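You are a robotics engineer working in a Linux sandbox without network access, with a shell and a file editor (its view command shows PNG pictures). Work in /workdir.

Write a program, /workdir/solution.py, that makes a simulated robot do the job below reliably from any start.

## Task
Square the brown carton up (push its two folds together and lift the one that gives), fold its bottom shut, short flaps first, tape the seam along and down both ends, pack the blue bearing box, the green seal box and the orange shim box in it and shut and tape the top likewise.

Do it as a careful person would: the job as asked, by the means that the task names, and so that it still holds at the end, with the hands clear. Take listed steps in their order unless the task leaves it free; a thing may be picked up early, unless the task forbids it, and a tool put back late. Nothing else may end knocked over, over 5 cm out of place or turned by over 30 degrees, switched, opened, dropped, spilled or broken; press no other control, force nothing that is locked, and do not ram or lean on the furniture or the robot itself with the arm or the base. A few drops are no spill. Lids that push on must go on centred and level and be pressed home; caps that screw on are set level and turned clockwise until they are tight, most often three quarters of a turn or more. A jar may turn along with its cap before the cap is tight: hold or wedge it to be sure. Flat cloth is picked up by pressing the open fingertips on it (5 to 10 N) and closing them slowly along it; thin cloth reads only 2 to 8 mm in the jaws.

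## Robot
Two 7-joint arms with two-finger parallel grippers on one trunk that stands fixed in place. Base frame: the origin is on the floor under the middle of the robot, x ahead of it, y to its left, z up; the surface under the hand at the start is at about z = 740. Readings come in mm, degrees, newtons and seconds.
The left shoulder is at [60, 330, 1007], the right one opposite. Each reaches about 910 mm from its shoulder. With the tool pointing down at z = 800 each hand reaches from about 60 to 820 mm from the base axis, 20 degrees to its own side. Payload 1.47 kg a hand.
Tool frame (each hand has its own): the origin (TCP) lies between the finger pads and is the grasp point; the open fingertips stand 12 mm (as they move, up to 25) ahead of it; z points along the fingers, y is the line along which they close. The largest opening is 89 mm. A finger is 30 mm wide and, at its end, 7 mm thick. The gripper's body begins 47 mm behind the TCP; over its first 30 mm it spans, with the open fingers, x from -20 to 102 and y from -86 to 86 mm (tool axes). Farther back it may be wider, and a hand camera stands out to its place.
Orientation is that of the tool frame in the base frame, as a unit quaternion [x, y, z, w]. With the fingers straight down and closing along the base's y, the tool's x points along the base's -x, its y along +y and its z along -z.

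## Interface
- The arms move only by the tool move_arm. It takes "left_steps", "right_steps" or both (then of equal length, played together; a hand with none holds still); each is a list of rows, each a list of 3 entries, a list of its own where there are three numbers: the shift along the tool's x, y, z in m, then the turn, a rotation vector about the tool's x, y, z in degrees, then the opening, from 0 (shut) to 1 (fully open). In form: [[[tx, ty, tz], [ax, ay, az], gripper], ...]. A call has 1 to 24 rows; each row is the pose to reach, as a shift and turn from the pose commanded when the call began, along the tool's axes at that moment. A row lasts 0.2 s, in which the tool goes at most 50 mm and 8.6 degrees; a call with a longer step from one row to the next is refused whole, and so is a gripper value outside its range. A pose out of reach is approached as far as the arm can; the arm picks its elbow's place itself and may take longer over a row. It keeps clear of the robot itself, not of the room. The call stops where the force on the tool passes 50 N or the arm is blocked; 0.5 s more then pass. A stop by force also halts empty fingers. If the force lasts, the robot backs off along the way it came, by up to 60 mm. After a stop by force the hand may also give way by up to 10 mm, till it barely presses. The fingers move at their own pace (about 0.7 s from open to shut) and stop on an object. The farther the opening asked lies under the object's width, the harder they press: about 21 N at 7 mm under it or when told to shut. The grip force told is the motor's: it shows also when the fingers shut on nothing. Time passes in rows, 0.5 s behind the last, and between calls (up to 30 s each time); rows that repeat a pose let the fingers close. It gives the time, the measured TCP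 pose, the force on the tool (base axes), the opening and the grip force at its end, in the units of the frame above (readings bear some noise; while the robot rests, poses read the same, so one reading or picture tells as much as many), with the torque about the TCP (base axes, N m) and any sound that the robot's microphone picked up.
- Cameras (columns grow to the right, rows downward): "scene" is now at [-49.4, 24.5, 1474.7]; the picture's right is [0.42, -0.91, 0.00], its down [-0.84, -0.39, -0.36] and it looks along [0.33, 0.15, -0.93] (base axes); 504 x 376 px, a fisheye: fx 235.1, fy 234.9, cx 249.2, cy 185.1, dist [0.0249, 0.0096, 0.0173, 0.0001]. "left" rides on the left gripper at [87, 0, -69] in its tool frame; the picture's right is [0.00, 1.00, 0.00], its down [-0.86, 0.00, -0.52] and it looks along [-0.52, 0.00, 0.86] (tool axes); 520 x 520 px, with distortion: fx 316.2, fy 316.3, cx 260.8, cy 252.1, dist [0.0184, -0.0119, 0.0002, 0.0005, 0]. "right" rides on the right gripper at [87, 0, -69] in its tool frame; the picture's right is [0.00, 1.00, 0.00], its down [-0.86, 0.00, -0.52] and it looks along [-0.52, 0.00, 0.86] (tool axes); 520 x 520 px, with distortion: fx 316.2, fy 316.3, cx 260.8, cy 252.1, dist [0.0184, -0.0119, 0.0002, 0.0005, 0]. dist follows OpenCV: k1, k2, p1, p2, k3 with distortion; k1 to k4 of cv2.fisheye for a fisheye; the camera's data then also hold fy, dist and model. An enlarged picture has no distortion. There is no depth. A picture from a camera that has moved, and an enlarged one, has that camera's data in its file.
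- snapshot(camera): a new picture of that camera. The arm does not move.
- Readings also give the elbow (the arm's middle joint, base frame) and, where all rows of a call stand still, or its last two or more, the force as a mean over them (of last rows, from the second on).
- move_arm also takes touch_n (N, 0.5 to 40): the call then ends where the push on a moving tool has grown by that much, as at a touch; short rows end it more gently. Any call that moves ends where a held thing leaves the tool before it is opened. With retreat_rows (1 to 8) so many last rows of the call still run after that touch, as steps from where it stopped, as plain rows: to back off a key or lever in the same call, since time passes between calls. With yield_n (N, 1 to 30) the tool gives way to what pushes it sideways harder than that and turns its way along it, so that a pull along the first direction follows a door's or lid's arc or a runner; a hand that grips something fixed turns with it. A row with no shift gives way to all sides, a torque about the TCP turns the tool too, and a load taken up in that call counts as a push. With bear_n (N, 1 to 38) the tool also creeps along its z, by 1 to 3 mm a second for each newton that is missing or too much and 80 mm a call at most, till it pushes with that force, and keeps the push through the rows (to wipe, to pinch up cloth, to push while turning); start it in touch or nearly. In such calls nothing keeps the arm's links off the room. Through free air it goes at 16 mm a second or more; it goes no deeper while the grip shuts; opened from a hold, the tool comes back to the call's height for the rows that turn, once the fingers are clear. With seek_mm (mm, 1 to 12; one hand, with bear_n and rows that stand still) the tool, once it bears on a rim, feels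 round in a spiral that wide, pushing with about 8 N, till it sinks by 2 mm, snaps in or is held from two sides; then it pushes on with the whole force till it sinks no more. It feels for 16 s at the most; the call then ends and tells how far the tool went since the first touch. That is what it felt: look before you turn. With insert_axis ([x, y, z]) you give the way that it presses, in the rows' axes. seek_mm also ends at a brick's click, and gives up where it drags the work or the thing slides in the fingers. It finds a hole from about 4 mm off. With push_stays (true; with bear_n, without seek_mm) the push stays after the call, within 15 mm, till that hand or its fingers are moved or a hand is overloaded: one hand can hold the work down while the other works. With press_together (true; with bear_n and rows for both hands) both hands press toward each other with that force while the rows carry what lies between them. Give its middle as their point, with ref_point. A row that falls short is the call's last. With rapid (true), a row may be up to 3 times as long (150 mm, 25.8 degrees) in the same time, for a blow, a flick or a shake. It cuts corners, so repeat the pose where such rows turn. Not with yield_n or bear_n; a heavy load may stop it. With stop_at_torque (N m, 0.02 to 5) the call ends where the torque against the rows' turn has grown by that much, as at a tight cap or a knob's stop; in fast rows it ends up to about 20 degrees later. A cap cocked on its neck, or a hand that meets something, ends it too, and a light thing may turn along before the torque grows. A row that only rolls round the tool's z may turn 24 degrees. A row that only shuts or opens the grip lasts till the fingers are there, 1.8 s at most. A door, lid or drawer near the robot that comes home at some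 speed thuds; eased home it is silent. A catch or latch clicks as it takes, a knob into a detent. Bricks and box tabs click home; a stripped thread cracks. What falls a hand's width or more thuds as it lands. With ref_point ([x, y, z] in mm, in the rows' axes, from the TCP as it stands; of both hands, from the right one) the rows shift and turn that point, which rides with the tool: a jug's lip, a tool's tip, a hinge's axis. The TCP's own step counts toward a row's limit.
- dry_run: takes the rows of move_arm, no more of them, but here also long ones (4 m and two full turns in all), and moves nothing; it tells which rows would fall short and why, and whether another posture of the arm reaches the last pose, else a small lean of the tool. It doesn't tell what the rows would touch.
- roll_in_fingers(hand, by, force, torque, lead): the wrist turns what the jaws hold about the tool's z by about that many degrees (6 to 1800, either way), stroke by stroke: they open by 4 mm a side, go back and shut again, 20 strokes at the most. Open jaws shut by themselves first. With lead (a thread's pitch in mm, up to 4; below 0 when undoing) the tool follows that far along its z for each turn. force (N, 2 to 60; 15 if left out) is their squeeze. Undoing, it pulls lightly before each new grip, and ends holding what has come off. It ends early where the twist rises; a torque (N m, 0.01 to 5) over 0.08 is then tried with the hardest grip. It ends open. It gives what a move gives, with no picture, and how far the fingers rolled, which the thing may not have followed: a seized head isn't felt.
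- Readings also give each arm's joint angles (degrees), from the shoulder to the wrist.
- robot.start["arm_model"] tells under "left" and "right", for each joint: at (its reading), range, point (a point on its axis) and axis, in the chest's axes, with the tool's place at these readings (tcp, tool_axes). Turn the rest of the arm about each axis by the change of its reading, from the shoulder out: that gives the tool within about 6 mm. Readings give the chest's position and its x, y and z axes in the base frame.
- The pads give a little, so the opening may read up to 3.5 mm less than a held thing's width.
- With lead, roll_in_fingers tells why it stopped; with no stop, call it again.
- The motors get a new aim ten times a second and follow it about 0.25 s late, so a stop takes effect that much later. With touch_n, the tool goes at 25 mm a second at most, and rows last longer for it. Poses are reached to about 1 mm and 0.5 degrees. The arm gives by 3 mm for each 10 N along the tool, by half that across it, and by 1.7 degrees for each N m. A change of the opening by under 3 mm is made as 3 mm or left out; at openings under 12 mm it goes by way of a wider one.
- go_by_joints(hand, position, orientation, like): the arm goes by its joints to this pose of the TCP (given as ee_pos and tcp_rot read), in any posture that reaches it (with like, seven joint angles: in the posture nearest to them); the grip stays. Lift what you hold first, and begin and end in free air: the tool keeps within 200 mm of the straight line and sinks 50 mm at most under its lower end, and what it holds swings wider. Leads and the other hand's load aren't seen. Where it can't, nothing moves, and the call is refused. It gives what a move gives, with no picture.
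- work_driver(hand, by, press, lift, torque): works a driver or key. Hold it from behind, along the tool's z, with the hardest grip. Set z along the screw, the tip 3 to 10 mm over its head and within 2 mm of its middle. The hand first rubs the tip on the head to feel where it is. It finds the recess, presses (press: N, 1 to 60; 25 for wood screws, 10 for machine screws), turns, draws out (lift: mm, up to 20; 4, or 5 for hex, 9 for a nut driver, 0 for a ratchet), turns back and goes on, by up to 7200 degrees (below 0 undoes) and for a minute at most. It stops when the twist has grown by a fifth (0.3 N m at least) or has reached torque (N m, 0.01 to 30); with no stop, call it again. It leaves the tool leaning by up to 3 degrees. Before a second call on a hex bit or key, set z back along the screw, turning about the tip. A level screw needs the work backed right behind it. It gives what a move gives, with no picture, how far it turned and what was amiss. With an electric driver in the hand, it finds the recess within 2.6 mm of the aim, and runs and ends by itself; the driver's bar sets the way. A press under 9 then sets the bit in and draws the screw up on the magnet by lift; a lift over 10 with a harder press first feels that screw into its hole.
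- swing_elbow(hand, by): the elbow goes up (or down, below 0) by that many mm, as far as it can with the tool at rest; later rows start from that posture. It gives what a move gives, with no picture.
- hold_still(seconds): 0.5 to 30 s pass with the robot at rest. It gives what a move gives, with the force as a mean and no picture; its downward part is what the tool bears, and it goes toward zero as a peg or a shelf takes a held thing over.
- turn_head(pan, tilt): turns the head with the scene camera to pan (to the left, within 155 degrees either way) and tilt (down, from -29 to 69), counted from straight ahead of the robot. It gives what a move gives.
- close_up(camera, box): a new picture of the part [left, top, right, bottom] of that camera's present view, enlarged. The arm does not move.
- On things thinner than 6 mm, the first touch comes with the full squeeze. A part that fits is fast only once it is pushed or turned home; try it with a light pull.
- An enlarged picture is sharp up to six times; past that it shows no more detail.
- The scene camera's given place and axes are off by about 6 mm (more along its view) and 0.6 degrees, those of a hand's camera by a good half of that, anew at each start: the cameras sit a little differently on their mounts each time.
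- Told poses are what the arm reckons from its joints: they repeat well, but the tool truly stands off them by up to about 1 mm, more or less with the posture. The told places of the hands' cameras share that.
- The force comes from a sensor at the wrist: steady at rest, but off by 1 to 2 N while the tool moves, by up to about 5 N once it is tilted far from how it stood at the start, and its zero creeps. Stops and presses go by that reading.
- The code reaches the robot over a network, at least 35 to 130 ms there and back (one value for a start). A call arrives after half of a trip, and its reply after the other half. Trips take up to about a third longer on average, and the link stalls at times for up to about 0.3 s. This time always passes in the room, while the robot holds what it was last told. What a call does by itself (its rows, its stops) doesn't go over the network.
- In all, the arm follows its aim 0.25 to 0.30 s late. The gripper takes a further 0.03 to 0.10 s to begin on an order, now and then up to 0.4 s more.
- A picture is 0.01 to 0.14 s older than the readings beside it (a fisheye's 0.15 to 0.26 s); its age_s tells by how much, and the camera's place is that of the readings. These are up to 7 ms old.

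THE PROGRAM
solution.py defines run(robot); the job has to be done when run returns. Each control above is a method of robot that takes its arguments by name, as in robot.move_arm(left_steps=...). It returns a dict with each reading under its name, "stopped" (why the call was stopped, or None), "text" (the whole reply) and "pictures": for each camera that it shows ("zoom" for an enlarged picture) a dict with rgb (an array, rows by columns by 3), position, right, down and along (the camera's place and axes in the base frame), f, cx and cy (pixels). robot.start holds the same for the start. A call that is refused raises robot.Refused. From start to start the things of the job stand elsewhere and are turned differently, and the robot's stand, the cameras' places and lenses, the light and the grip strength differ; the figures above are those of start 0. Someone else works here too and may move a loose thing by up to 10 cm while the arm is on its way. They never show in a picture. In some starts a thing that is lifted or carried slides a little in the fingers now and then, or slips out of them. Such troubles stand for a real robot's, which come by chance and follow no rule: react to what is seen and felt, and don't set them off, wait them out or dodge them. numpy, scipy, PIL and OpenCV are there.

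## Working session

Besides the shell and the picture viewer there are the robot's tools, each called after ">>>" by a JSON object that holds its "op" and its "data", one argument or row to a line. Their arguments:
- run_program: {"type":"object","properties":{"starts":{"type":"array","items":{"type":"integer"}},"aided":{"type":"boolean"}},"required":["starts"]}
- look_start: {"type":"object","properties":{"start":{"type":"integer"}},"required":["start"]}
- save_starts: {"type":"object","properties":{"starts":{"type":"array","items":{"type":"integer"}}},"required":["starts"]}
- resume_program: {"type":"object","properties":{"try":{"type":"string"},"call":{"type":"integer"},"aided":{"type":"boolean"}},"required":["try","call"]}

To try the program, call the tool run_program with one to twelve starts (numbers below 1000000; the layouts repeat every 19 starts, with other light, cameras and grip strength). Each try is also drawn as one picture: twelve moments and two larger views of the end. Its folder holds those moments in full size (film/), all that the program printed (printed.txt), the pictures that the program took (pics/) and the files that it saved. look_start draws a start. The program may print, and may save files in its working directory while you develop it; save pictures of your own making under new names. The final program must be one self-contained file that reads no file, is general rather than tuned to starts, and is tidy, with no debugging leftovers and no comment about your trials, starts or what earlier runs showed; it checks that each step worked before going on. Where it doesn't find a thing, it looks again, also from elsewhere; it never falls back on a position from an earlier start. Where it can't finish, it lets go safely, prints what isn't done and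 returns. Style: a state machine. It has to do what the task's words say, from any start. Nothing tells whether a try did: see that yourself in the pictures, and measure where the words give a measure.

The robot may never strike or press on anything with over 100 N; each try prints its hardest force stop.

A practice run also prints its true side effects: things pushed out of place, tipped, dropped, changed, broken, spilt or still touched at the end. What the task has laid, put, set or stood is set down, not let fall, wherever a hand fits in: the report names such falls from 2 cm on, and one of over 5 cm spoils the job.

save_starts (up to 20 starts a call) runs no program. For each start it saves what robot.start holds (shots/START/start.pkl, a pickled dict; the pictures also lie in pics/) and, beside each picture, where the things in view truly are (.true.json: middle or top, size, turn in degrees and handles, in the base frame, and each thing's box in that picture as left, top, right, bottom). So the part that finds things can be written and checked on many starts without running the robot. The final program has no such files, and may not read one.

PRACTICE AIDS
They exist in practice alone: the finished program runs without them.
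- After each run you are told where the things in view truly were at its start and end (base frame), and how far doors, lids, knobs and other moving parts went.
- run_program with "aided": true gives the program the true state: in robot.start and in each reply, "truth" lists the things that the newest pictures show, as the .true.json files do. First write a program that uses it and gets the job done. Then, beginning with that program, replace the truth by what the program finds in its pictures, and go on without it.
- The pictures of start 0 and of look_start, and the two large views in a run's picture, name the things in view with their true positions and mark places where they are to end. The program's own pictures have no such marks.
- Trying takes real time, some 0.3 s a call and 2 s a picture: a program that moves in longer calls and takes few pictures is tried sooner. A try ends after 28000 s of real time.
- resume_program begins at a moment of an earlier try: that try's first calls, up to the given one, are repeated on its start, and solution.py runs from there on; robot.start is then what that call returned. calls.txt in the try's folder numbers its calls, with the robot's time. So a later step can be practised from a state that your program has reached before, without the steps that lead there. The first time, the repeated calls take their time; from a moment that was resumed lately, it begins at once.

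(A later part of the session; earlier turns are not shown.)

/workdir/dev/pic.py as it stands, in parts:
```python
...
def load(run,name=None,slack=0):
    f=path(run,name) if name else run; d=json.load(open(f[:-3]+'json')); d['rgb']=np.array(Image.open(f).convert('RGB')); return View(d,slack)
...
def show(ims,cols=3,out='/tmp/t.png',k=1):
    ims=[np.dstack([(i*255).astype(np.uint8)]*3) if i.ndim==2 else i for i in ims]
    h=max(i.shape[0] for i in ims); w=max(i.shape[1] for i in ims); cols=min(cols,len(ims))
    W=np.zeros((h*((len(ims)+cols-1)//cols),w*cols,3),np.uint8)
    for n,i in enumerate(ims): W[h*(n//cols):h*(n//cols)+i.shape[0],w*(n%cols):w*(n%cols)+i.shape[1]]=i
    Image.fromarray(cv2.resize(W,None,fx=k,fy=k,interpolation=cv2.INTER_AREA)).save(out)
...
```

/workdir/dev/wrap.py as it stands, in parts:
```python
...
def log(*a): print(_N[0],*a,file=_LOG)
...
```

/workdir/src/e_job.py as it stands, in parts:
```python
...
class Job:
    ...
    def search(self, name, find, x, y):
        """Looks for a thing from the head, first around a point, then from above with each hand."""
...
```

```bash
cd /workdir && for s in 48 50 54 55; do echo == $s; grep -B7 -A12 -m1 "TROUBLE what the right" runs/053_start$s/log.txt | cut -c1-170; done; echo; awk '/TROUBLE what the right/{n++} n>=2' runs/053_start55/log.txt | cut -c1-200 | head -70
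```

```text
== 48
171     mo r(368,184,986) F(-3,3,-2) w22 q(58,42,28,113,54,-84,-91)   rip
172     mo r(394,138,1029) F(-2,1,-3) w22 q(47,28,33,126,53,-77,-68)   snap
172 STATE lay_gun_down bottom 340.6
173     mo r(370,181,1032) F(0,-2,-3) w22 q(54,34,33,115,57,-79,-76)   
174     mo l(505,215,1031) F(0,-1,0) w44 q(0,8,4,98,20,90,51)   
175     mo r(653,-308,1107) F(0,-1,-3) w22 q(4,22,-30,114,-65,-70,81)   
176     mo r(624,-426,1031) F(0,-1,1) w0 q(11,24,-20,142,4,-76,82)  stopped in row 9 (right hand): the held thing left the tool; the comma 
176 TROUBLE what the right hand held has slipped out
176 STATE park_gun bottom 350.2
177   moved red tape gun (575,-354,793) (512,-348,767) 116.0 176
177     go r(430,-400,1150) F(0,0,0) w0 q(-68,-26,42,104,17,96,-28)   
178     mo l(441,251,1120) F(0,-1,0) w89 q(4,-16,6,108,2,88,10) r(430,-400,1150) F(0,0,0) w89 q(-68,-26,41,104,17,96,-28)   
179   find red tape (507,-340,115) (180, 0, -75) (512,-348,767,116,176)
180     mo r(542,-456,984) F(0,0,0) w89 q(-81,14,72,108,-14,68,61)   
181   find red tape (514,-348,114) (180, 0, -75) (512,-348,767,116,176)
182     mo r(529,-423,817) F(0,0,0) w54 q(-66,26,57,125,-31,45,76)   
183     mo r(529,-423,773) F(0,0,0) w54 q(-61,31,50,125,-38,40,81)   
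184     mo r(528,-423,773) F(-1,0,0) w22 q(-61,31,50,125,-38,40,81)   
185     mo r(614,-480,785) F(0,0,-4) w22 q(-53,46,50,101,-53,58,26)   
186     mo r(622,-398,826) F(0,0,-5) w22 q(-2,57,28,82,-80,108,54)   
== 50
117     mo r(583,-530,772) F(0,0,0) w44 q(-15,32,-8,107,17,41,85)   
118     mo r(583,-530,773) F(0,0,0) w22 q(-15,32,-8,107,17,41,85)   
119   jaws [-30.6  -7.9   7.4]
120     mo r(584,-527,773) F(-1,0,0) w22 q(-15,32,-8,107,17,41,85)   
121     sw r(584,-527,773) F(0,0,0) w22 q(-15,32,-8,107,17,41,85)    right hand out of reach, approached as far as the arm can: row 1
122     mo r(588,-507,864) F(-1,2,-8) w22 q(-43,37,30,143,11,-66,71)   
123     mo r(632,-399,1047) F(0,2,-6) w0 q(-37,24,28,141,-10,-73,58)  stopped in row 7 (right hand): the held thing left the tool; the comma thud
123 TROUBLE what the right hand held has slipped out
124     mo l(456,39,976) F(0,-1,0) w48 q(3,-11,29,134,28,36,134)   
125     mo l(456,39,1006) F(-1,0,0) w47 q(3,-14,29,131,27,41,135)   
125 STATE park_gun bottom 267.8
126   moved red tape gun (607,-467,845) (842,-285,769) 115.0 0
126     go l(440,250,1120) F(0,0,0) w47 q(10,-16,1,109,1,88,11)   
127     go r(430,-400,1150) F(0,0,0) w0 q(-53,-22,32,104,11,94,-22)   
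128     mo l(440,250,1119) F(0,0,0) w88 q(10,-17,2,109,0,87,12) r(430,-400,1150) F(0,0,0) w89 q(-53,-22,32,104,11,94,-22)   
129   find red tape (846,-279,116) (0, 0, -42) (842,-285,769,115,0)
130   moved carton leaflet (903,-16,873) (926,-6,873) -80.0 0
130     mo r(901,-352,1010) F(-1,1,-4) w89 q(-14,50,20,72,8,-2,42)   
131   find red tape None  (842,-285,769,115,0)
132     go r(430,-400,1150) F(0,0,0) w89 q(-11,-18,0,105,0,93,-11)   
== 54
105     mo r(584,-528,817) F(0,0,0) w44 q(-13,28,-11,106,16,47,86)   
106     mo r(584,-529,773) F(0,0,1) w44 q(-14,32,-10,107,19,41,84)   
107     mo r(584,-528,773) F(0,0,1) w22 q(-14,32,-10,107,19,41,84)   
108   jaws [-29.4  -7.8   7.1]
109     mo r(585,-527,773) F(0,-1,0) w22 q(-14,32,-10,107,19,41,84)   
110     sw r(585,-527,773) F(0,0,1) w22 q(-14,32,-10,107,19,41,84)    right hand out of reach, approached as far as the arm can: row 1
111     mo r(590,-507,865) F(0,0,0) w0 q(-43,38,30,143,11,-67,71)  stopped in row 13 (right hand): the held thing left the tool; the comm 
111 TROUBLE what the right hand held has slipped out
112     mo l(455,40,976) F(0,0,1) w48 q(4,-12,28,134,29,36,133)   
113     mo r(555,-494,880) F(0,-1,-1) w0 q(-44,32,32,151,11,-69,74)   
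114     mo l(455,41,1006) F(0,0,0) w48 q(3,-14,28,131,28,42,134) r(554,-494,1000) F(0,0,0) w0 q(-51,0,37,155,11,-43,86)   
114 STATE park_gun bottom 230.1
115     go l(440,250,1120) F(-1,0,1) w48 q(10,-17,2,109,0,88,12)   
116     go r(430,-400,1150) F(0,0,0) w0 q(-12,-18,1,105,1,93,-11)   
117     mo l(440,250,1120) F(0,0,0) w89 q(10,-17,2,109,0,88,12) r(430,-401,1150) F(0,0,0) w89 q(-12,-17,2,104,0,93,-11)   
118   find red tape (707,-511,89) (0, 0, -42) (707,-507,769,89,0)
119     mo r(724,-509,985) F(0,0,0) w89 q(-17,32,4,74,-3,58,-102)   
120   find red tape (706,-508,89) (0, 0, -42) (707,-507,769,89,0)
121     mo r(724,-551,822) F(0,0,0) w54 q(-20,46,2,79,-2,44,-106)   
122     mo r(723,-551,777) F(0,0,1) w54 q(-20,50,2,79,-2,39,-106)   
== 55
155     mo r(583,-524,818) F(0,1,0) w45 q(-16,27,-8,107,15,46,88)   
156     mo r(584,-524,773) F(0,0,0) w45 q(-16,32,-7,108,16,41,86)   
157     mo r(583,-524,773) F(0,1,0) w22 q(-16,32,-7,108,16,41,86)   
158   jaws [-28.6  -7.4   7.2]
159     mo r(584,-526,774) F(0,1,-1) w22 q(-16,32,-7,108,16,41,85)   
160     sw r(584,-526,774) F(0,1,0) w22 q(-16,32,-7,108,16,41,85)    right hand out of reach, approached as far as the arm can: row 1
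161     mo r(582,-526,813) F(1,0,0) w0 q(-41,25,26,137,26,-21,68)  stopped in row 8 (right hand): the held thing left the tool; the comma 
161 TROUBLE what the right hand held has slipped out
162     mo l(454,41,976) F(-1,0,1) w49 q(4,-12,28,134,29,36,133)   
163     mo r(558,-518,844) F(1,1,0) w0 q(-46,16,31,143,26,-18,71)   
164     mo l(455,41,1006) F(0,0,0) w49 q(4,-14,28,132,28,41,135) r(558,-518,1000) F(1,1,0) w0 q(-35,-9,15,139,14,12,86)   
164 STATE park_gun bottom 302.7
165     go l(440,250,1121) F(0,0,0) w49 q(11,-17,1,109,0,88,12)   
166     go r(430,-401,1150) F(0,0,0) w0 q(-12,-17,1,104,0,93,-11)   
167     mo l(440,250,1119) F(0,0,0) w89 q(11,-16,1,109,0,88,12) r(429,-399,1149) F(0,0,0) w89 q(-12,-18,2,105,0,93,-11)   
168   find red tape (601,-494,63) (0, 0, -42) (606,-491,769,63,0)
169     mo r(619,-499,982) F(0,0,-1) w89 q(-15,22,-2,85,1,73,-80)   
170   find red tape (606,-493,63) (0, 0, -42) (606,-491,769,63,0)
171     mo r(604,-540,818) F(0,1,-1) w53 q(-19,31,-3,100,2,49,-85)   
172     mo r(604,-539,773) F(0,1,0) w53 q(-17,36,-4,101,3,43,-86)   

208 TROUBLE what the right hand held has slipped out
209     mo l(455,41,976) F(-1,0,0) w48 q(0,-12,32,134,30,36,132)   
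210     mo l(455,42,1006) F(-1,0,1) w48 q(0,-15,31,131,29,42,134)   
210 STATE park_gun bottom 384.1
211     go l(441,250,1120) F(0,0,0) w48 q(11,-16,0,109,0,88,12)   
212     go r(430,-400,1150) F(0,1,0) w0 q(-68,-26,41,104,17,96,-27)   
213     mo l(440,250,1120) F(0,0,0) w89 q(11,-16,0,109,0,88,12) r(430,-400,1150) F(0,1,-1) w89 q(-67,-26,41,104,17,96,-28)   
214   find red tape (549,-145,27) (0, 0, -42) (571,-171,767,30,176)
215     mo r(559,-158,982) F(0,0,-1) w89 q(-103,-24,112,100,23,72,-24)   
216   find red tape (570,-175,29) (180, 0, -75) (571,-171,767,30,176)
217     go r(457,-218,983) F(0,1,0) w89 q(16,-11,-1,127,0,65,167)   
218   find red tape (574,-174,29) (180, 0, -75) (571,-171,767,30,176)
219     mo r(499,-196,818) F(0,0,0) w53 q(17,12,0,130,0,39,169)   
220     mo r(500,-195,773) F(0,0,0) w53 q(17,18,0,131,0,32,169)   
221     mo r(500,-195,774) F(0,1,0) w22 q(17,18,0,131,0,32,169)   
222     mo r(464,-446,778) F(0,1,-4) w22 q(-4,12,-13,137,13,34,154)   
223     mo r(462,-534,827) F(1,0,-6) w22 q(-44,51,-8,85,46,110,117)   
224   moved red tape gun (536,-534,808) (534,-549,803) -13.0 90
224     mo r(462,-534,827) F(0,0,-2) w45 q(-44,51,-8,85,46,110,116)   
225   moved red tape gun (534,-549,803) (536,-567,918) 15.0 93
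225     mo r(461,-591,999) F(1,0,-5) w46 q(-50,45,-8,67,50,130,133)   
225 STATE park_gun bottom 431.0
226   moved red tape gun (536,-567,918) (445,-479,771) 156.0 179
226     go r(472,-488,1056) F(2,6,2) w44 q(-26,37,-2,55,13,134,106)  stopped (right hand): the held thing left the tool; the commanded pose 
226 TROUBLE stopped (right hand): the held thing left the tool; the commanded pose is now the measured one
226 STATE park_gun bottom 433.0
227   moved red tape gun (445,-479,771) (435,-490,767) 156.0 176
227     go r(430,-400,1150) F(0,1,0) w44 q(-10,-17,0,104,0,93,-11)   
228     mo r(429,-400,1150) F(0,1,0) w88 q(-10,-18,-1,105,0,93,-10)   
229   find red tape (431,-490,157) (180, 0, -75) (435,-490,767,156,176)
230     mo r(534,-554,984) F(0,1,0) w88 q(-17,10,-8,102,1,68,-3)   
231   find red tape (435,-488,155) (180, 0, -75) (435,-490,767,156,176)
232     mo r(496,-536,818) F(0,1,0) w54 q(-17,15,-8,125,3,40,-2)   
233     mo r(497,-536,773) F(0,1,0) w54 q(-18,21,-8,126,5,33,-3)   
234     mo r(496,-536,773) F(1,-1,0) w22 q(-18,21,-8,126,5,33,-3)   
235     mo r(610,-492,801) F(0,0,-4) w22 q(5,37,-17,96,-15,55,26)   
236     mo r(640,-429,826) F(-1,0,-4) w22 q(22,76,-28,46,-33,104,34)   
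237   moved red tape gun (571,-398,807) (577,-387,802) 143.0 90
237     mo r(639,-428,826) F(0,0,0) w45 q(23,76,-28,46,-33,104,34)   
238     mo r(649,-406,833) F(0,0,-1) w45 q(19,89,-29,20,-32,115,28)    right hand out of reach, approached as far as the arm can: row 1 (row 1: the arm is stretched; short by 4.0 mm
238 TROUBLE a pose was out of reach
239     mo r(649,-404,834) F(0,0,-1) w45 q(19,88,-29,22,-32,115,28)    right hand out of reach, approached as far as the arm can: row 1 (row 1: the arm is stretched; short by 9.0 mm
240     mo r(649,-404,834) F(-1,0,-2) w45 q(19,88,-29,22,-32,115,28)    right hand out of reach, approached as far as the arm can: row 1 (row 1: the arm is stretched; short by 9.0 mm
241     mo r(649,-403,834) F(0,0,-1) w45 q(20,87,-32,24,-29,114,28)    right hand out of reach, approached as far as the arm can: row 1 (row 1: the arm is stretched; short by 9.0 mm
241 STATE park_gun bottom 468.1
242   moved red tape gun (580,-383,803) (614,-568,767) 167.0 176
242     mo r(650,-403,999) F(-1,0,0) w44 q(21,74,-34,25,-36,120,15)   
243     mo r(431,-401,1150) F(0,1,0) w89 q(24,-20,-27,104,-9,94,-2)   
244   find red tape (612,-571,169) (180, 0, -75) (614,-568,767,167,176)
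245     mo r(726,-611,997) F(0,0,0) w89 q(2,35,-35,80,27,45,-27)   
246   find red tape (614,-568,166) (180, 0, -75) (614,-568,767,167,176)
247     mo r(682,-602,819) F(0,1,0) w53 q(-4,50,-29,75,27,56,-24)   
248     mo r(683,-602,775) F(0,1,0) w53 q(-4,54,-29,76,30,52,-25)   
249     mo r(682,-602,776) F(1,0,1) w22 q(-4,54,-29,76,30,52,-25)   
250     mo r(613,-478,802) F(0,1,-4) w22 q(31,44,-46,102,9,48,1)   
251     mo r(629,-409,826) F(0,0,-4) w22 q(48,77,-58,75,-10,80,24)   
252   moved red tape gun (554,-393,806) (560,-374,802) 157.0 90
252     mo r(629,-410,826) F(0,0,0) w44 q(48,77,-58,75,-10,80,24)   
253   moved red tape gun (560,-374,802) (558,-353,910) -174.0 91
253     mo r(643,-353,998) F(-1,0,-4) w46 q(49,66,-62,62,-17,96,13)   
253 STATE park_gun bottom 502.6
254   moved red tape gun (558,-353,910) (486,-471,817) 174.0 87
254     go r(560,-460,988) F(-1,-3,3) w44 q(39,27,-44,95,-26,82,25)  stopped (right hand): the held thing left the tool; the commanded pose 
254 TROUBLE stopped (right hand): the held thing left the tool; the commanded pose is now the measured one
255   moved red tape gun (486,-471,817) (560,-479,789) 175.0 90
255     mo r(574,-425,1011) F(0,0,0) w44 q(40,29,-43,88,-24,88,23)   
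255 STATE park_gun bottom 506.0
256     mo r(433,-394,1146) F(0,1,0) w88 q(46,-25,-41,104,-16,96,6)   
257   find red tape (555,-481,176) (-90, 20.5, -85) (560,-479,789,175,90)
258     mo r(686,-490,992) F(0,1,0) w88 q(18,40,-51,72,32,76,-26)   
```

```bash
cd /workdir && awk '/TROUBLE what the right/{n++} n>=1' runs/053_start48/log.txt | cut -c1-170 | sed -n 12,42p; echo; awk '/^256 STATE|^255 STATE/{n++} n>=1' runs/053_start55/log.txt | cut -c1-170 | sed -n 1,16p; ls runs/053_start48/pics | tail -62 | grep png | tr '\n' ' '; grep -l "TROUBLE what the right" runs/0[345]*/log.txt | tr '\n' ' '
```

```text
185     mo r(614,-480,785) F(0,0,-4) w22 q(-53,46,50,101,-53,58,26)   
186     mo r(622,-398,826) F(0,0,-5) w22 q(-2,57,28,82,-80,108,54)   
187   moved red tape gun (548,-392,807) (550,-377,802) 162.0 90
187     mo r(622,-398,826) F(0,0,-1) w45 q(-2,57,28,82,-80,108,54)   
188   moved red tape gun (550,-377,802) (653,-512,767) -171.0 176
188     mo r(628,-340,998) F(0,0,-1) w43 q(3,45,32,74,-79,119,39)   
188 STATE park_gun bottom 387.7
189     mo r(430,-399,1150) F(0,0,0) w89 q(-36,-19,20,105,6,93,-17)   
190   find red tape (651,-500,-167) (180, 0, -75) (653,-512,767,-171,176)
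191     mo r(769,-490,994) F(0,0,0) w89 q(-29,34,22,78,-18,45,-17)   
192   find red tape (654,-510,-171) (180, 0, -75) (653,-512,767,-171,176)
193     mo r(731,-516,822) F(0,0,0) w54 q(-28,46,17,79,-18,45,-14)   
194     mo r(731,-517,777) F(0,0,0) w54 q(-28,51,18,79,-20,41,-13)   
195     mo r(732,-516,778) F(2,-1,2) w22 q(-29,51,18,79,-20,41,-13)   
196     mo r(614,-448,801) F(0,0,-5) w22 q(-12,29,7,110,-40,42,16)   
197     mo r(604,-379,826) F(0,0,-5) w22 q(20,42,-2,103,-72,82,55)   
198   moved red tape gun (525,-394,807) (524,-379,802) 176.0 90
198     mo r(604,-379,826) F(0,0,0) w45 q(20,42,-2,103,-72,82,55)   
199     mo r(595,-322,998) F(0,0,-1) w44 q(26,25,1,100,-67,95,39)   
199 STATE park_gun bottom 418.1
200     mo r(430,-398,1150) F(0,0,0) w89 q(11,-19,-16,105,-5,93,-5)   
201   find red tape None  (523,-379,802,177,90)
202   find red tape None  (523,-379,802,177,90)
203   find red tape (565,-420,179) (0, 0, -42) (523,-379,802,177,90)
204     mo r(652,-404,976) F(0,0,0) w89 q(5,33,-17,70,8,85,-11)   
205   find red tape (507,-375,-179) (-90, 20.5, -85) (523,-379,802,177,90)
206     mo r(638,-373,990) F(0,0,0) w89 q(10,22,-17,86,6,74,-9)   
207   find red tape (526,-377,178) (-90, 20.5, -85) (523,-379,802,177,90)
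208     mo r(611,-381,824) F(0,0,0) w53 q(9,27,-16,107,10,47,-10)   
209     mo r(611,-382,778) F(0,0,0) w53 q(8,31,-14,108,11,42,-11)   
210   moved red tape gun (529,-379,798) (549,-379,789) 178.0 90

255 STATE park_gun bottom 506.0
256     mo r(433,-394,1146) F(0,1,0) w88 q(46,-25,-41,104,-16,96,6)   
257   find red tape (555,-481,176) (-90, 20.5, -85) (560,-479,789,175,90)
258     mo r(686,-490,992) F(0,1,0) w88 q(18,40,-51,72,32,76,-26)   
259   find red tape (559,-481,175) (-90, 20.5, -85) (560,-479,789,175,90)
260     mo r(644,-489,824) F(0,1,0) w54 q(20,45,-46,91,36,60,-31)   
261     mo r(643,-490,779) F(0,1,0) w54 q(18,49,-43,92,38,55,-33)   
262     mo r(643,-489,780) F(0,1,0) w34 q(18,49,-43,92,38,55,-32)   
263     mo r(643,-489,780) F(0,1,0) w46 q(18,48,-43,92,38,55,-33)   
263 TROUBLE the fingers did not close on the tape gun
264     mo r(643,-489,820) F(0,1,0) w46 q(20,46,-46,91,37,60,-32)   
265     mo r(644,-489,1001) F(0,1,0) w46 q(20,36,-53,75,28,82,-26)   
265 STATE return_gun bottom 526.5
266     go r(689,-493,991) F(0,1,0) w46 q(-15,31,1,72,0,71,-9)   
267     mo r(689,-493,992) F(0,1,0) w89 q(-15,31,0,72,0,71,-10)   
268   find red tape (559,-482,174) (-90, 20.5, -85) (559,-480,789,174,90)
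110_left.png 111_right.png 123_left.png 124_right.png 134_left.png 135_right.png 147_left.png 148_right.png 154_right.png 159_right.png 165_right.png 214_zoom.png 216_right.png 226_zoom.png 229_right.png 239_zoom.png 240_zoom.png 241_zoom.png 243_right.png 245_right.png 254_right.png 262_right.png 271_right.png 280_right.png 288_right.png 297_right.png 305_right.png 314_right.png 322_right.png 331_right.png 339_right.png runs/048_start7/log.txt runs/050_start15/log.txt runs/052_start7/log.txt runs/053_start48/log.txt runs/053_start50/log.txt runs/053_start54/log.txt runs/053_start55/log.txt 
```

```bash
cd /workdir && python3 - <<'E'
exec(open('dev/pic.py').read())
ims=[load('053_start48/',n).rgb for n in('229_right','243_right','245_right','254_right','262_right','241_zoom')]
show([cv2.resize(i,(520,520)) for i in ims],3,k=.9)
E
sed -n '/^210 /,/^218 /p' runs/053_start48/log.txt | cut -c1-150
```

```text
210   moved red tape gun (529,-379,798) (549,-379,789) 178.0 90
210     mo r(611,-382,779) F(-2,0,1) w34 q(8,31,-14,108,11,42,-11)   
211     mo r(611,-382,779) F(0,0,0) w46 q(8,31,-14,108,11,42,-11)   
211 TROUBLE the fingers did not close on the tape gun
212     mo r(611,-382,820) F(0,0,0) w46 q(8,27,-15,108,9,47,-10)   
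213     mo r(611,-380,999) F(0,0,-1) w46 q(9,16,-16,93,5,72,-6)   
213 STATE park_gun bottom 445.4
214     mo r(656,-382,988) F(0,0,0) w88 q(7,26,-16,80,7,75,-7)   
215   find red tape (550,-379,178) (-90, 20.5, -85) (549,-379,789,179,90)
216     mo r(635,-383,825) F(0,0,0) w53 q(8,31,-16,101,10,50,-10)   
217     mo r(636,-383,780) F(0,0,0) w53 q(8,35,-14,101,11,45,-11)   
218     mo r(636,-383,780) F(-1,0,1) w34 q(8,35,-14,102,11,45,-11)   
```

View /tmp/t.png

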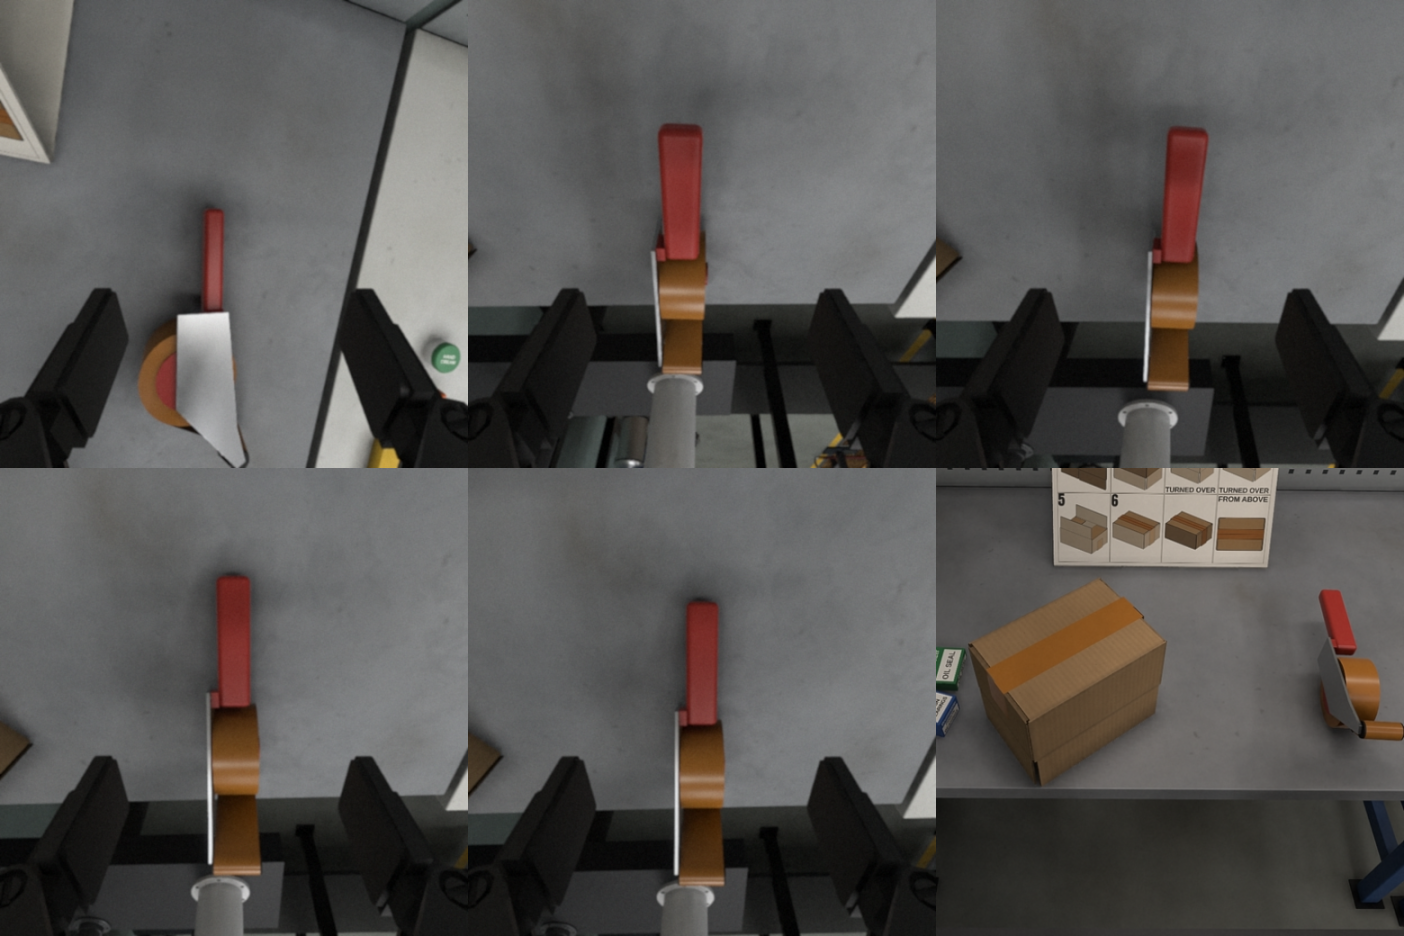

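```bash
cd /workdir && python3 - <<'E'
import glob,re
tot=0
for f in sorted(glob.glob('runs/04[0-9]*/log.txt')+glob.glob('runs/05*/log.txt')):
    L=open(f).read().split('\n')
    if any('INJECT' in l for l in L): continue
    for i,l in enumerate(L):
        if 'TROUBLE what the' in l:
            st=[x for x in L[:i] if 'STATE' in x][-1].split()[2:4]; mv=[x for x in L[:i] if ' mo ' in x or ' go ' in x][-1]
            nx=[x for x in L[i:] if ('find red' in x if 'right' in l else 'find' in x and 'red' not in x)][:1]
            print(f[5:-8],*st,mv.split()[2],re.search(r'row \d+|$',mv)[0],'|',nx and nx[0].split(' ',3)[3])
E
cat /tmp/x_drop.py; sed -n 1,60p dev/gun2.py | head -5
```

```text
048_start7 lay_gun_down top r(641,-356,1027) row 4 | []
050_start12 pack top l(700,239,941) row 7 | find green (472,28,133) (75, 58, 20) (473,28,757,-47,0)
050_start15 lift_gun bottom r(582,-527,821) row 10 | find red tape (612,-500,56) (0, 0, -42) (613,-495,769,57,0)
050_start15 pack top l(624,228,940) row 7 | find green (451,27,133) (75, 58, 20) (452,27,757,133,0)
050_start16 pack top l(592,173,965) row 13 | find green None  (599,208,750,12,0)
050_start17 clear bottom l(552,165,820) row 5 | bottom 45.3
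050_start17 pack top l(547,83,964) row 6 | find green (473,27,133) (75, 58, 20) (472,27,757,133,0)
050_start4 pack top l(525,144,966) row 4 | find green None  (514,159,750,31,0)
050_start7 clear bottom l(550,231,799) row 9 | bottom 47.0
052_start7 lay_gun_down top r(623,-425,1023) row 9 | find red tape (695,-227,128) (0, 0, -42) (693,-232,769,128,0)
053_start48 lay_gun_down bottom r(624,-426,1031) row 9 | find red tape (507,-340,115) (180, 0, -75) (512,-348,767,116,176)
053_start50 lift_gun bottom r(632,-399,1047) row 7 | find red tape (846,-279,116) (0, 0, -42) (842,-285,769,115,0)
053_start54 lift_gun bottom r(590,-507,865) row 13 | find red tape (707,-511,89) (0, 0, -42) (707,-507,769,89,0)
053_start54 pack top l(560,181,965) row 10 | find blue (524,-34,39) (56, 56, 36) (525,-33,765,129,0)
053_start55 clear bottom l(543,195,819) row 7 | bottom 61.0
053_start55 lift_gun bottom r(582,-526,813) row 8 | find red tape (601,-494,63) (0, 0, -42) (606,-491,769,63,0)
053_start55 lift_gun bottom r(631,-398,1049) row 7 | find red tape (549,-145,27) (0, 0, -42) (571,-171,767,30,176)
def _clear(self):
    body=self.body; lift=gun_lift()
    k=int(abs(body.robot.start['right_ee_pos'][0]*7+body.robot.start['left_ee_pos'][1]*3))%1000/1000
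    place=Place(495,-28,-60)
    self.lift_hands(); body.prepare(left=[PARK[0]])
    found=self.see_gun(on_gun)
    self.grasp("right", on_gun(found), 0.5, HANDLE_WIDTH, "tape gun")
    body.move(right=lift[:1], step=20, turn=6)
    top=914 if int(k*100)%2 else 840
    rows=subdivide([body.pose['right']],[lift[1:]+[taping(place,top,GUN_GRIP,*GUN_READY),taping(place,top,GUN_GRIP,-150,-LEG,-40)]],45,8)[0]
    n=10+int(k*(len(rows)-10))
    log('DROP',n,len(rows),top)
    body.holds['right']=False
    body.move(right=rows[:n+1])
    body.set_grip('right',0.5)
    body.call('hold_still',seconds=2)
    body.move(right=[raised(body.pose['right'],max(0,1100-body.pose['right'].p[2]))])
    q=body.arms['right'].best_posture(body.joints('right'),[PARK[1]])[1]
    body.go_by_joints('right',PARK[1],q); body.set_grip('right',1)
    self.eyes.scene(600,-400)
    t=_T['red tape gun']; log('TRUTH',t)
    x,y=t['centre'][:2]
    body.prepare(right=[overhead(x,y,1000)]); self.eyes.hand('right')
    body.prepare(right=[Pose(np.array([x-170,y,900.]),leaning(heading(0),15),1)]); self.eyes.hand('right')
    return 'done'
Job.clear=_clear
GX=-42; PSI=7; SPOT=np.array([540,-530,769.]); SYAW=60
def set_grip(psi):
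    global GRIP_R,GRIP_P
    GRIP_R=frame([sind(psi),0,cosd(psi)],x=[-1,0,0]); GRIP_P=np.array([GX-141,19-52,-4.])
def flat(G,yaw,r=0):
```

```bash
cd /workdir && for s in 43 49 55; do echo == $s; grep -B6 -A6 -m1 -E "TROUBLE (a finger|the fingers)" runs/053_start$s/log.txt | cut -c1-150; done; grep -n "held thing left" runs/05[023]*/log.txt | grep -v "w0 " | awk '{print $2,$3, $0}' | sed -E 's/^(mo|go) ([lr])\S+ runs\/([^/]+).*(\((left|right) hand\)).*/\1 \2 \4/' | sort | uniq -c
```

```text
== 43
227     mo l(572,330,890) F(0,0,0) w89 q(10,13,-10,114,2,53,-2)   
228   find blue (560,331,0) (56, 56, 36) (561,332,758,180,0)
229   moved blue bearing box (561,332,758) (597,353,758) -177.0 0
229     mo l(571,330,828) F(0,0,0) w67 q(11,19,-12,117,5,44,-4)   
230   moved blue bearing box (597,353,758) (605,358,758) -176.0 0
230     mo l(572,330,795) F(-1,0,1) w67 q(11,23,-11,118,6,40,-4)  stopped in row 9 (left hand): the force on the tool changed by as much 
230 TROUBLE a finger touched down beside the blue box
231     mo l(572,331,835) F(0,0,0) w67 q(11,18,-12,117,5,45,-3)   
232     mo l(571,331,1000) F(0,0,0) w67 q(12,7,-12,103,1,70,-1)   
232 STATE pack top 460.1
233     mo l(497,182,938) F(0,0,0) w89 q(18,-2,-8,127,24,54,87) r(500,-245,938) F(0,1,0) w89 q(37,-4,-35,127,22,57,81)   
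235   see (498,-32,-90) -> pack (496,-29,-90) 0.68 0.52 0.29 C(496,-30,790) -90/90 bB90 fB90 lB89 lW89 rB89
236     mo l(496,182,985) F(0,0,0) w89 q(18,-5,-8,122,22,61,90) r(499,-245,985) F(0,1,0) w89 q(37,-7,-34,123,18,63,85)   
== 49
27   moved orange shim box (529,139,752) (573,143,752) 139.0 0
27     mo l(530,140,813) F(0,0,0) w81 q(15,20,8,119,-4,41,-106)   
28   moved orange shim box (573,143,752) (586,144,752) 139.0 0
28     mo l(529,139,768) F(0,0,0) w81 q(17,25,5,120,-4,35,-106)   
29     mo l(529,139,768) F(0,0,0) w62 q(17,25,5,120,-4,35,-106)   
30     mo l(529,139,768) F(0,0,0) w82 q(17,25,5,120,-4,35,-106)   
30 TROUBLE the fingers did not close on the orange box
31     mo l(529,140,808) F(0,0,0) w82 q(16,20,6,120,-3,41,-106)   
32     mo r(607,-487,1024) F(0,0,0) w89 q(-29,19,16,84,-5,77,-73)   
33     mo l(529,140,1000) F(0,0,0) w82 q(15,6,7,104,-1,70,-108)   
33 STATE find_boxes bottom 47.2
34     go l(440,250,1120) F(0,0,0) w82 q(10,-17,2,109,0,88,11)   
35     mo l(441,251,1120) F(0,0,0) w89 q(10,-16,2,108,1,88,11) r(430,-400,1150) F(0,0,0) w89 q(-33,-18,17,104,5,93,-16)   
== 55
27   moved orange shim box (510,135,752) (453,160,752) -176.0 0
27     mo l(510,135,817) F(0,0,0) w59 q(16,17,7,122,-3,42,35)   
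28   moved orange shim box (453,160,752) (441,165,752) -178.0 0
28     mo l(509,135,772) F(0,0,0) w59 q(17,22,7,124,-4,35,36)   
29     mo l(510,135,772) F(0,0,0) w40 q(17,22,7,124,-4,35,36)   
30     mo l(510,135,772) F(0,0,0) w60 q(17,22,7,124,-4,35,36)   
30 TROUBLE the fingers did not close on the orange box
31     mo l(509,135,812) F(0,0,0) w60 q(16,17,7,123,-3,40,35)   
32     mo r(606,-488,1023) F(0,0,-1) w89 q(-27,19,13,84,-4,78,-74)   
33     mo l(510,135,999) F(0,0,0) w60 q(16,3,8,108,0,69,33)   
33 STATE find_boxes bottom 45.0
34     mo l(440,250,1120) F(0,0,0) w89 q(11,-16,1,108,0,88,12) r(430,-400,1150) F(0,0,0) w89 q(-29,-18,14,105,4,93,-15)   
35   find blue (407,38,16) (56, 56, 36) (409,40,758,16,0)
      1 TROUBLE stopped runs/053_start55/log.txt:249:226 TROUBLE stopped (right hand): the held thing left the tool; the commanded pose is now the measured one
      1 TROUBLE stopped runs/053_start55/log.txt:288:254 TROUBLE stopped (right hand): the held thing left the tool; the commanded pose is now the measured one
      2 go r (right hand)
     43 mo l (left hand)
     28 mo l (right hand)
      1 mo r (left hand)
```

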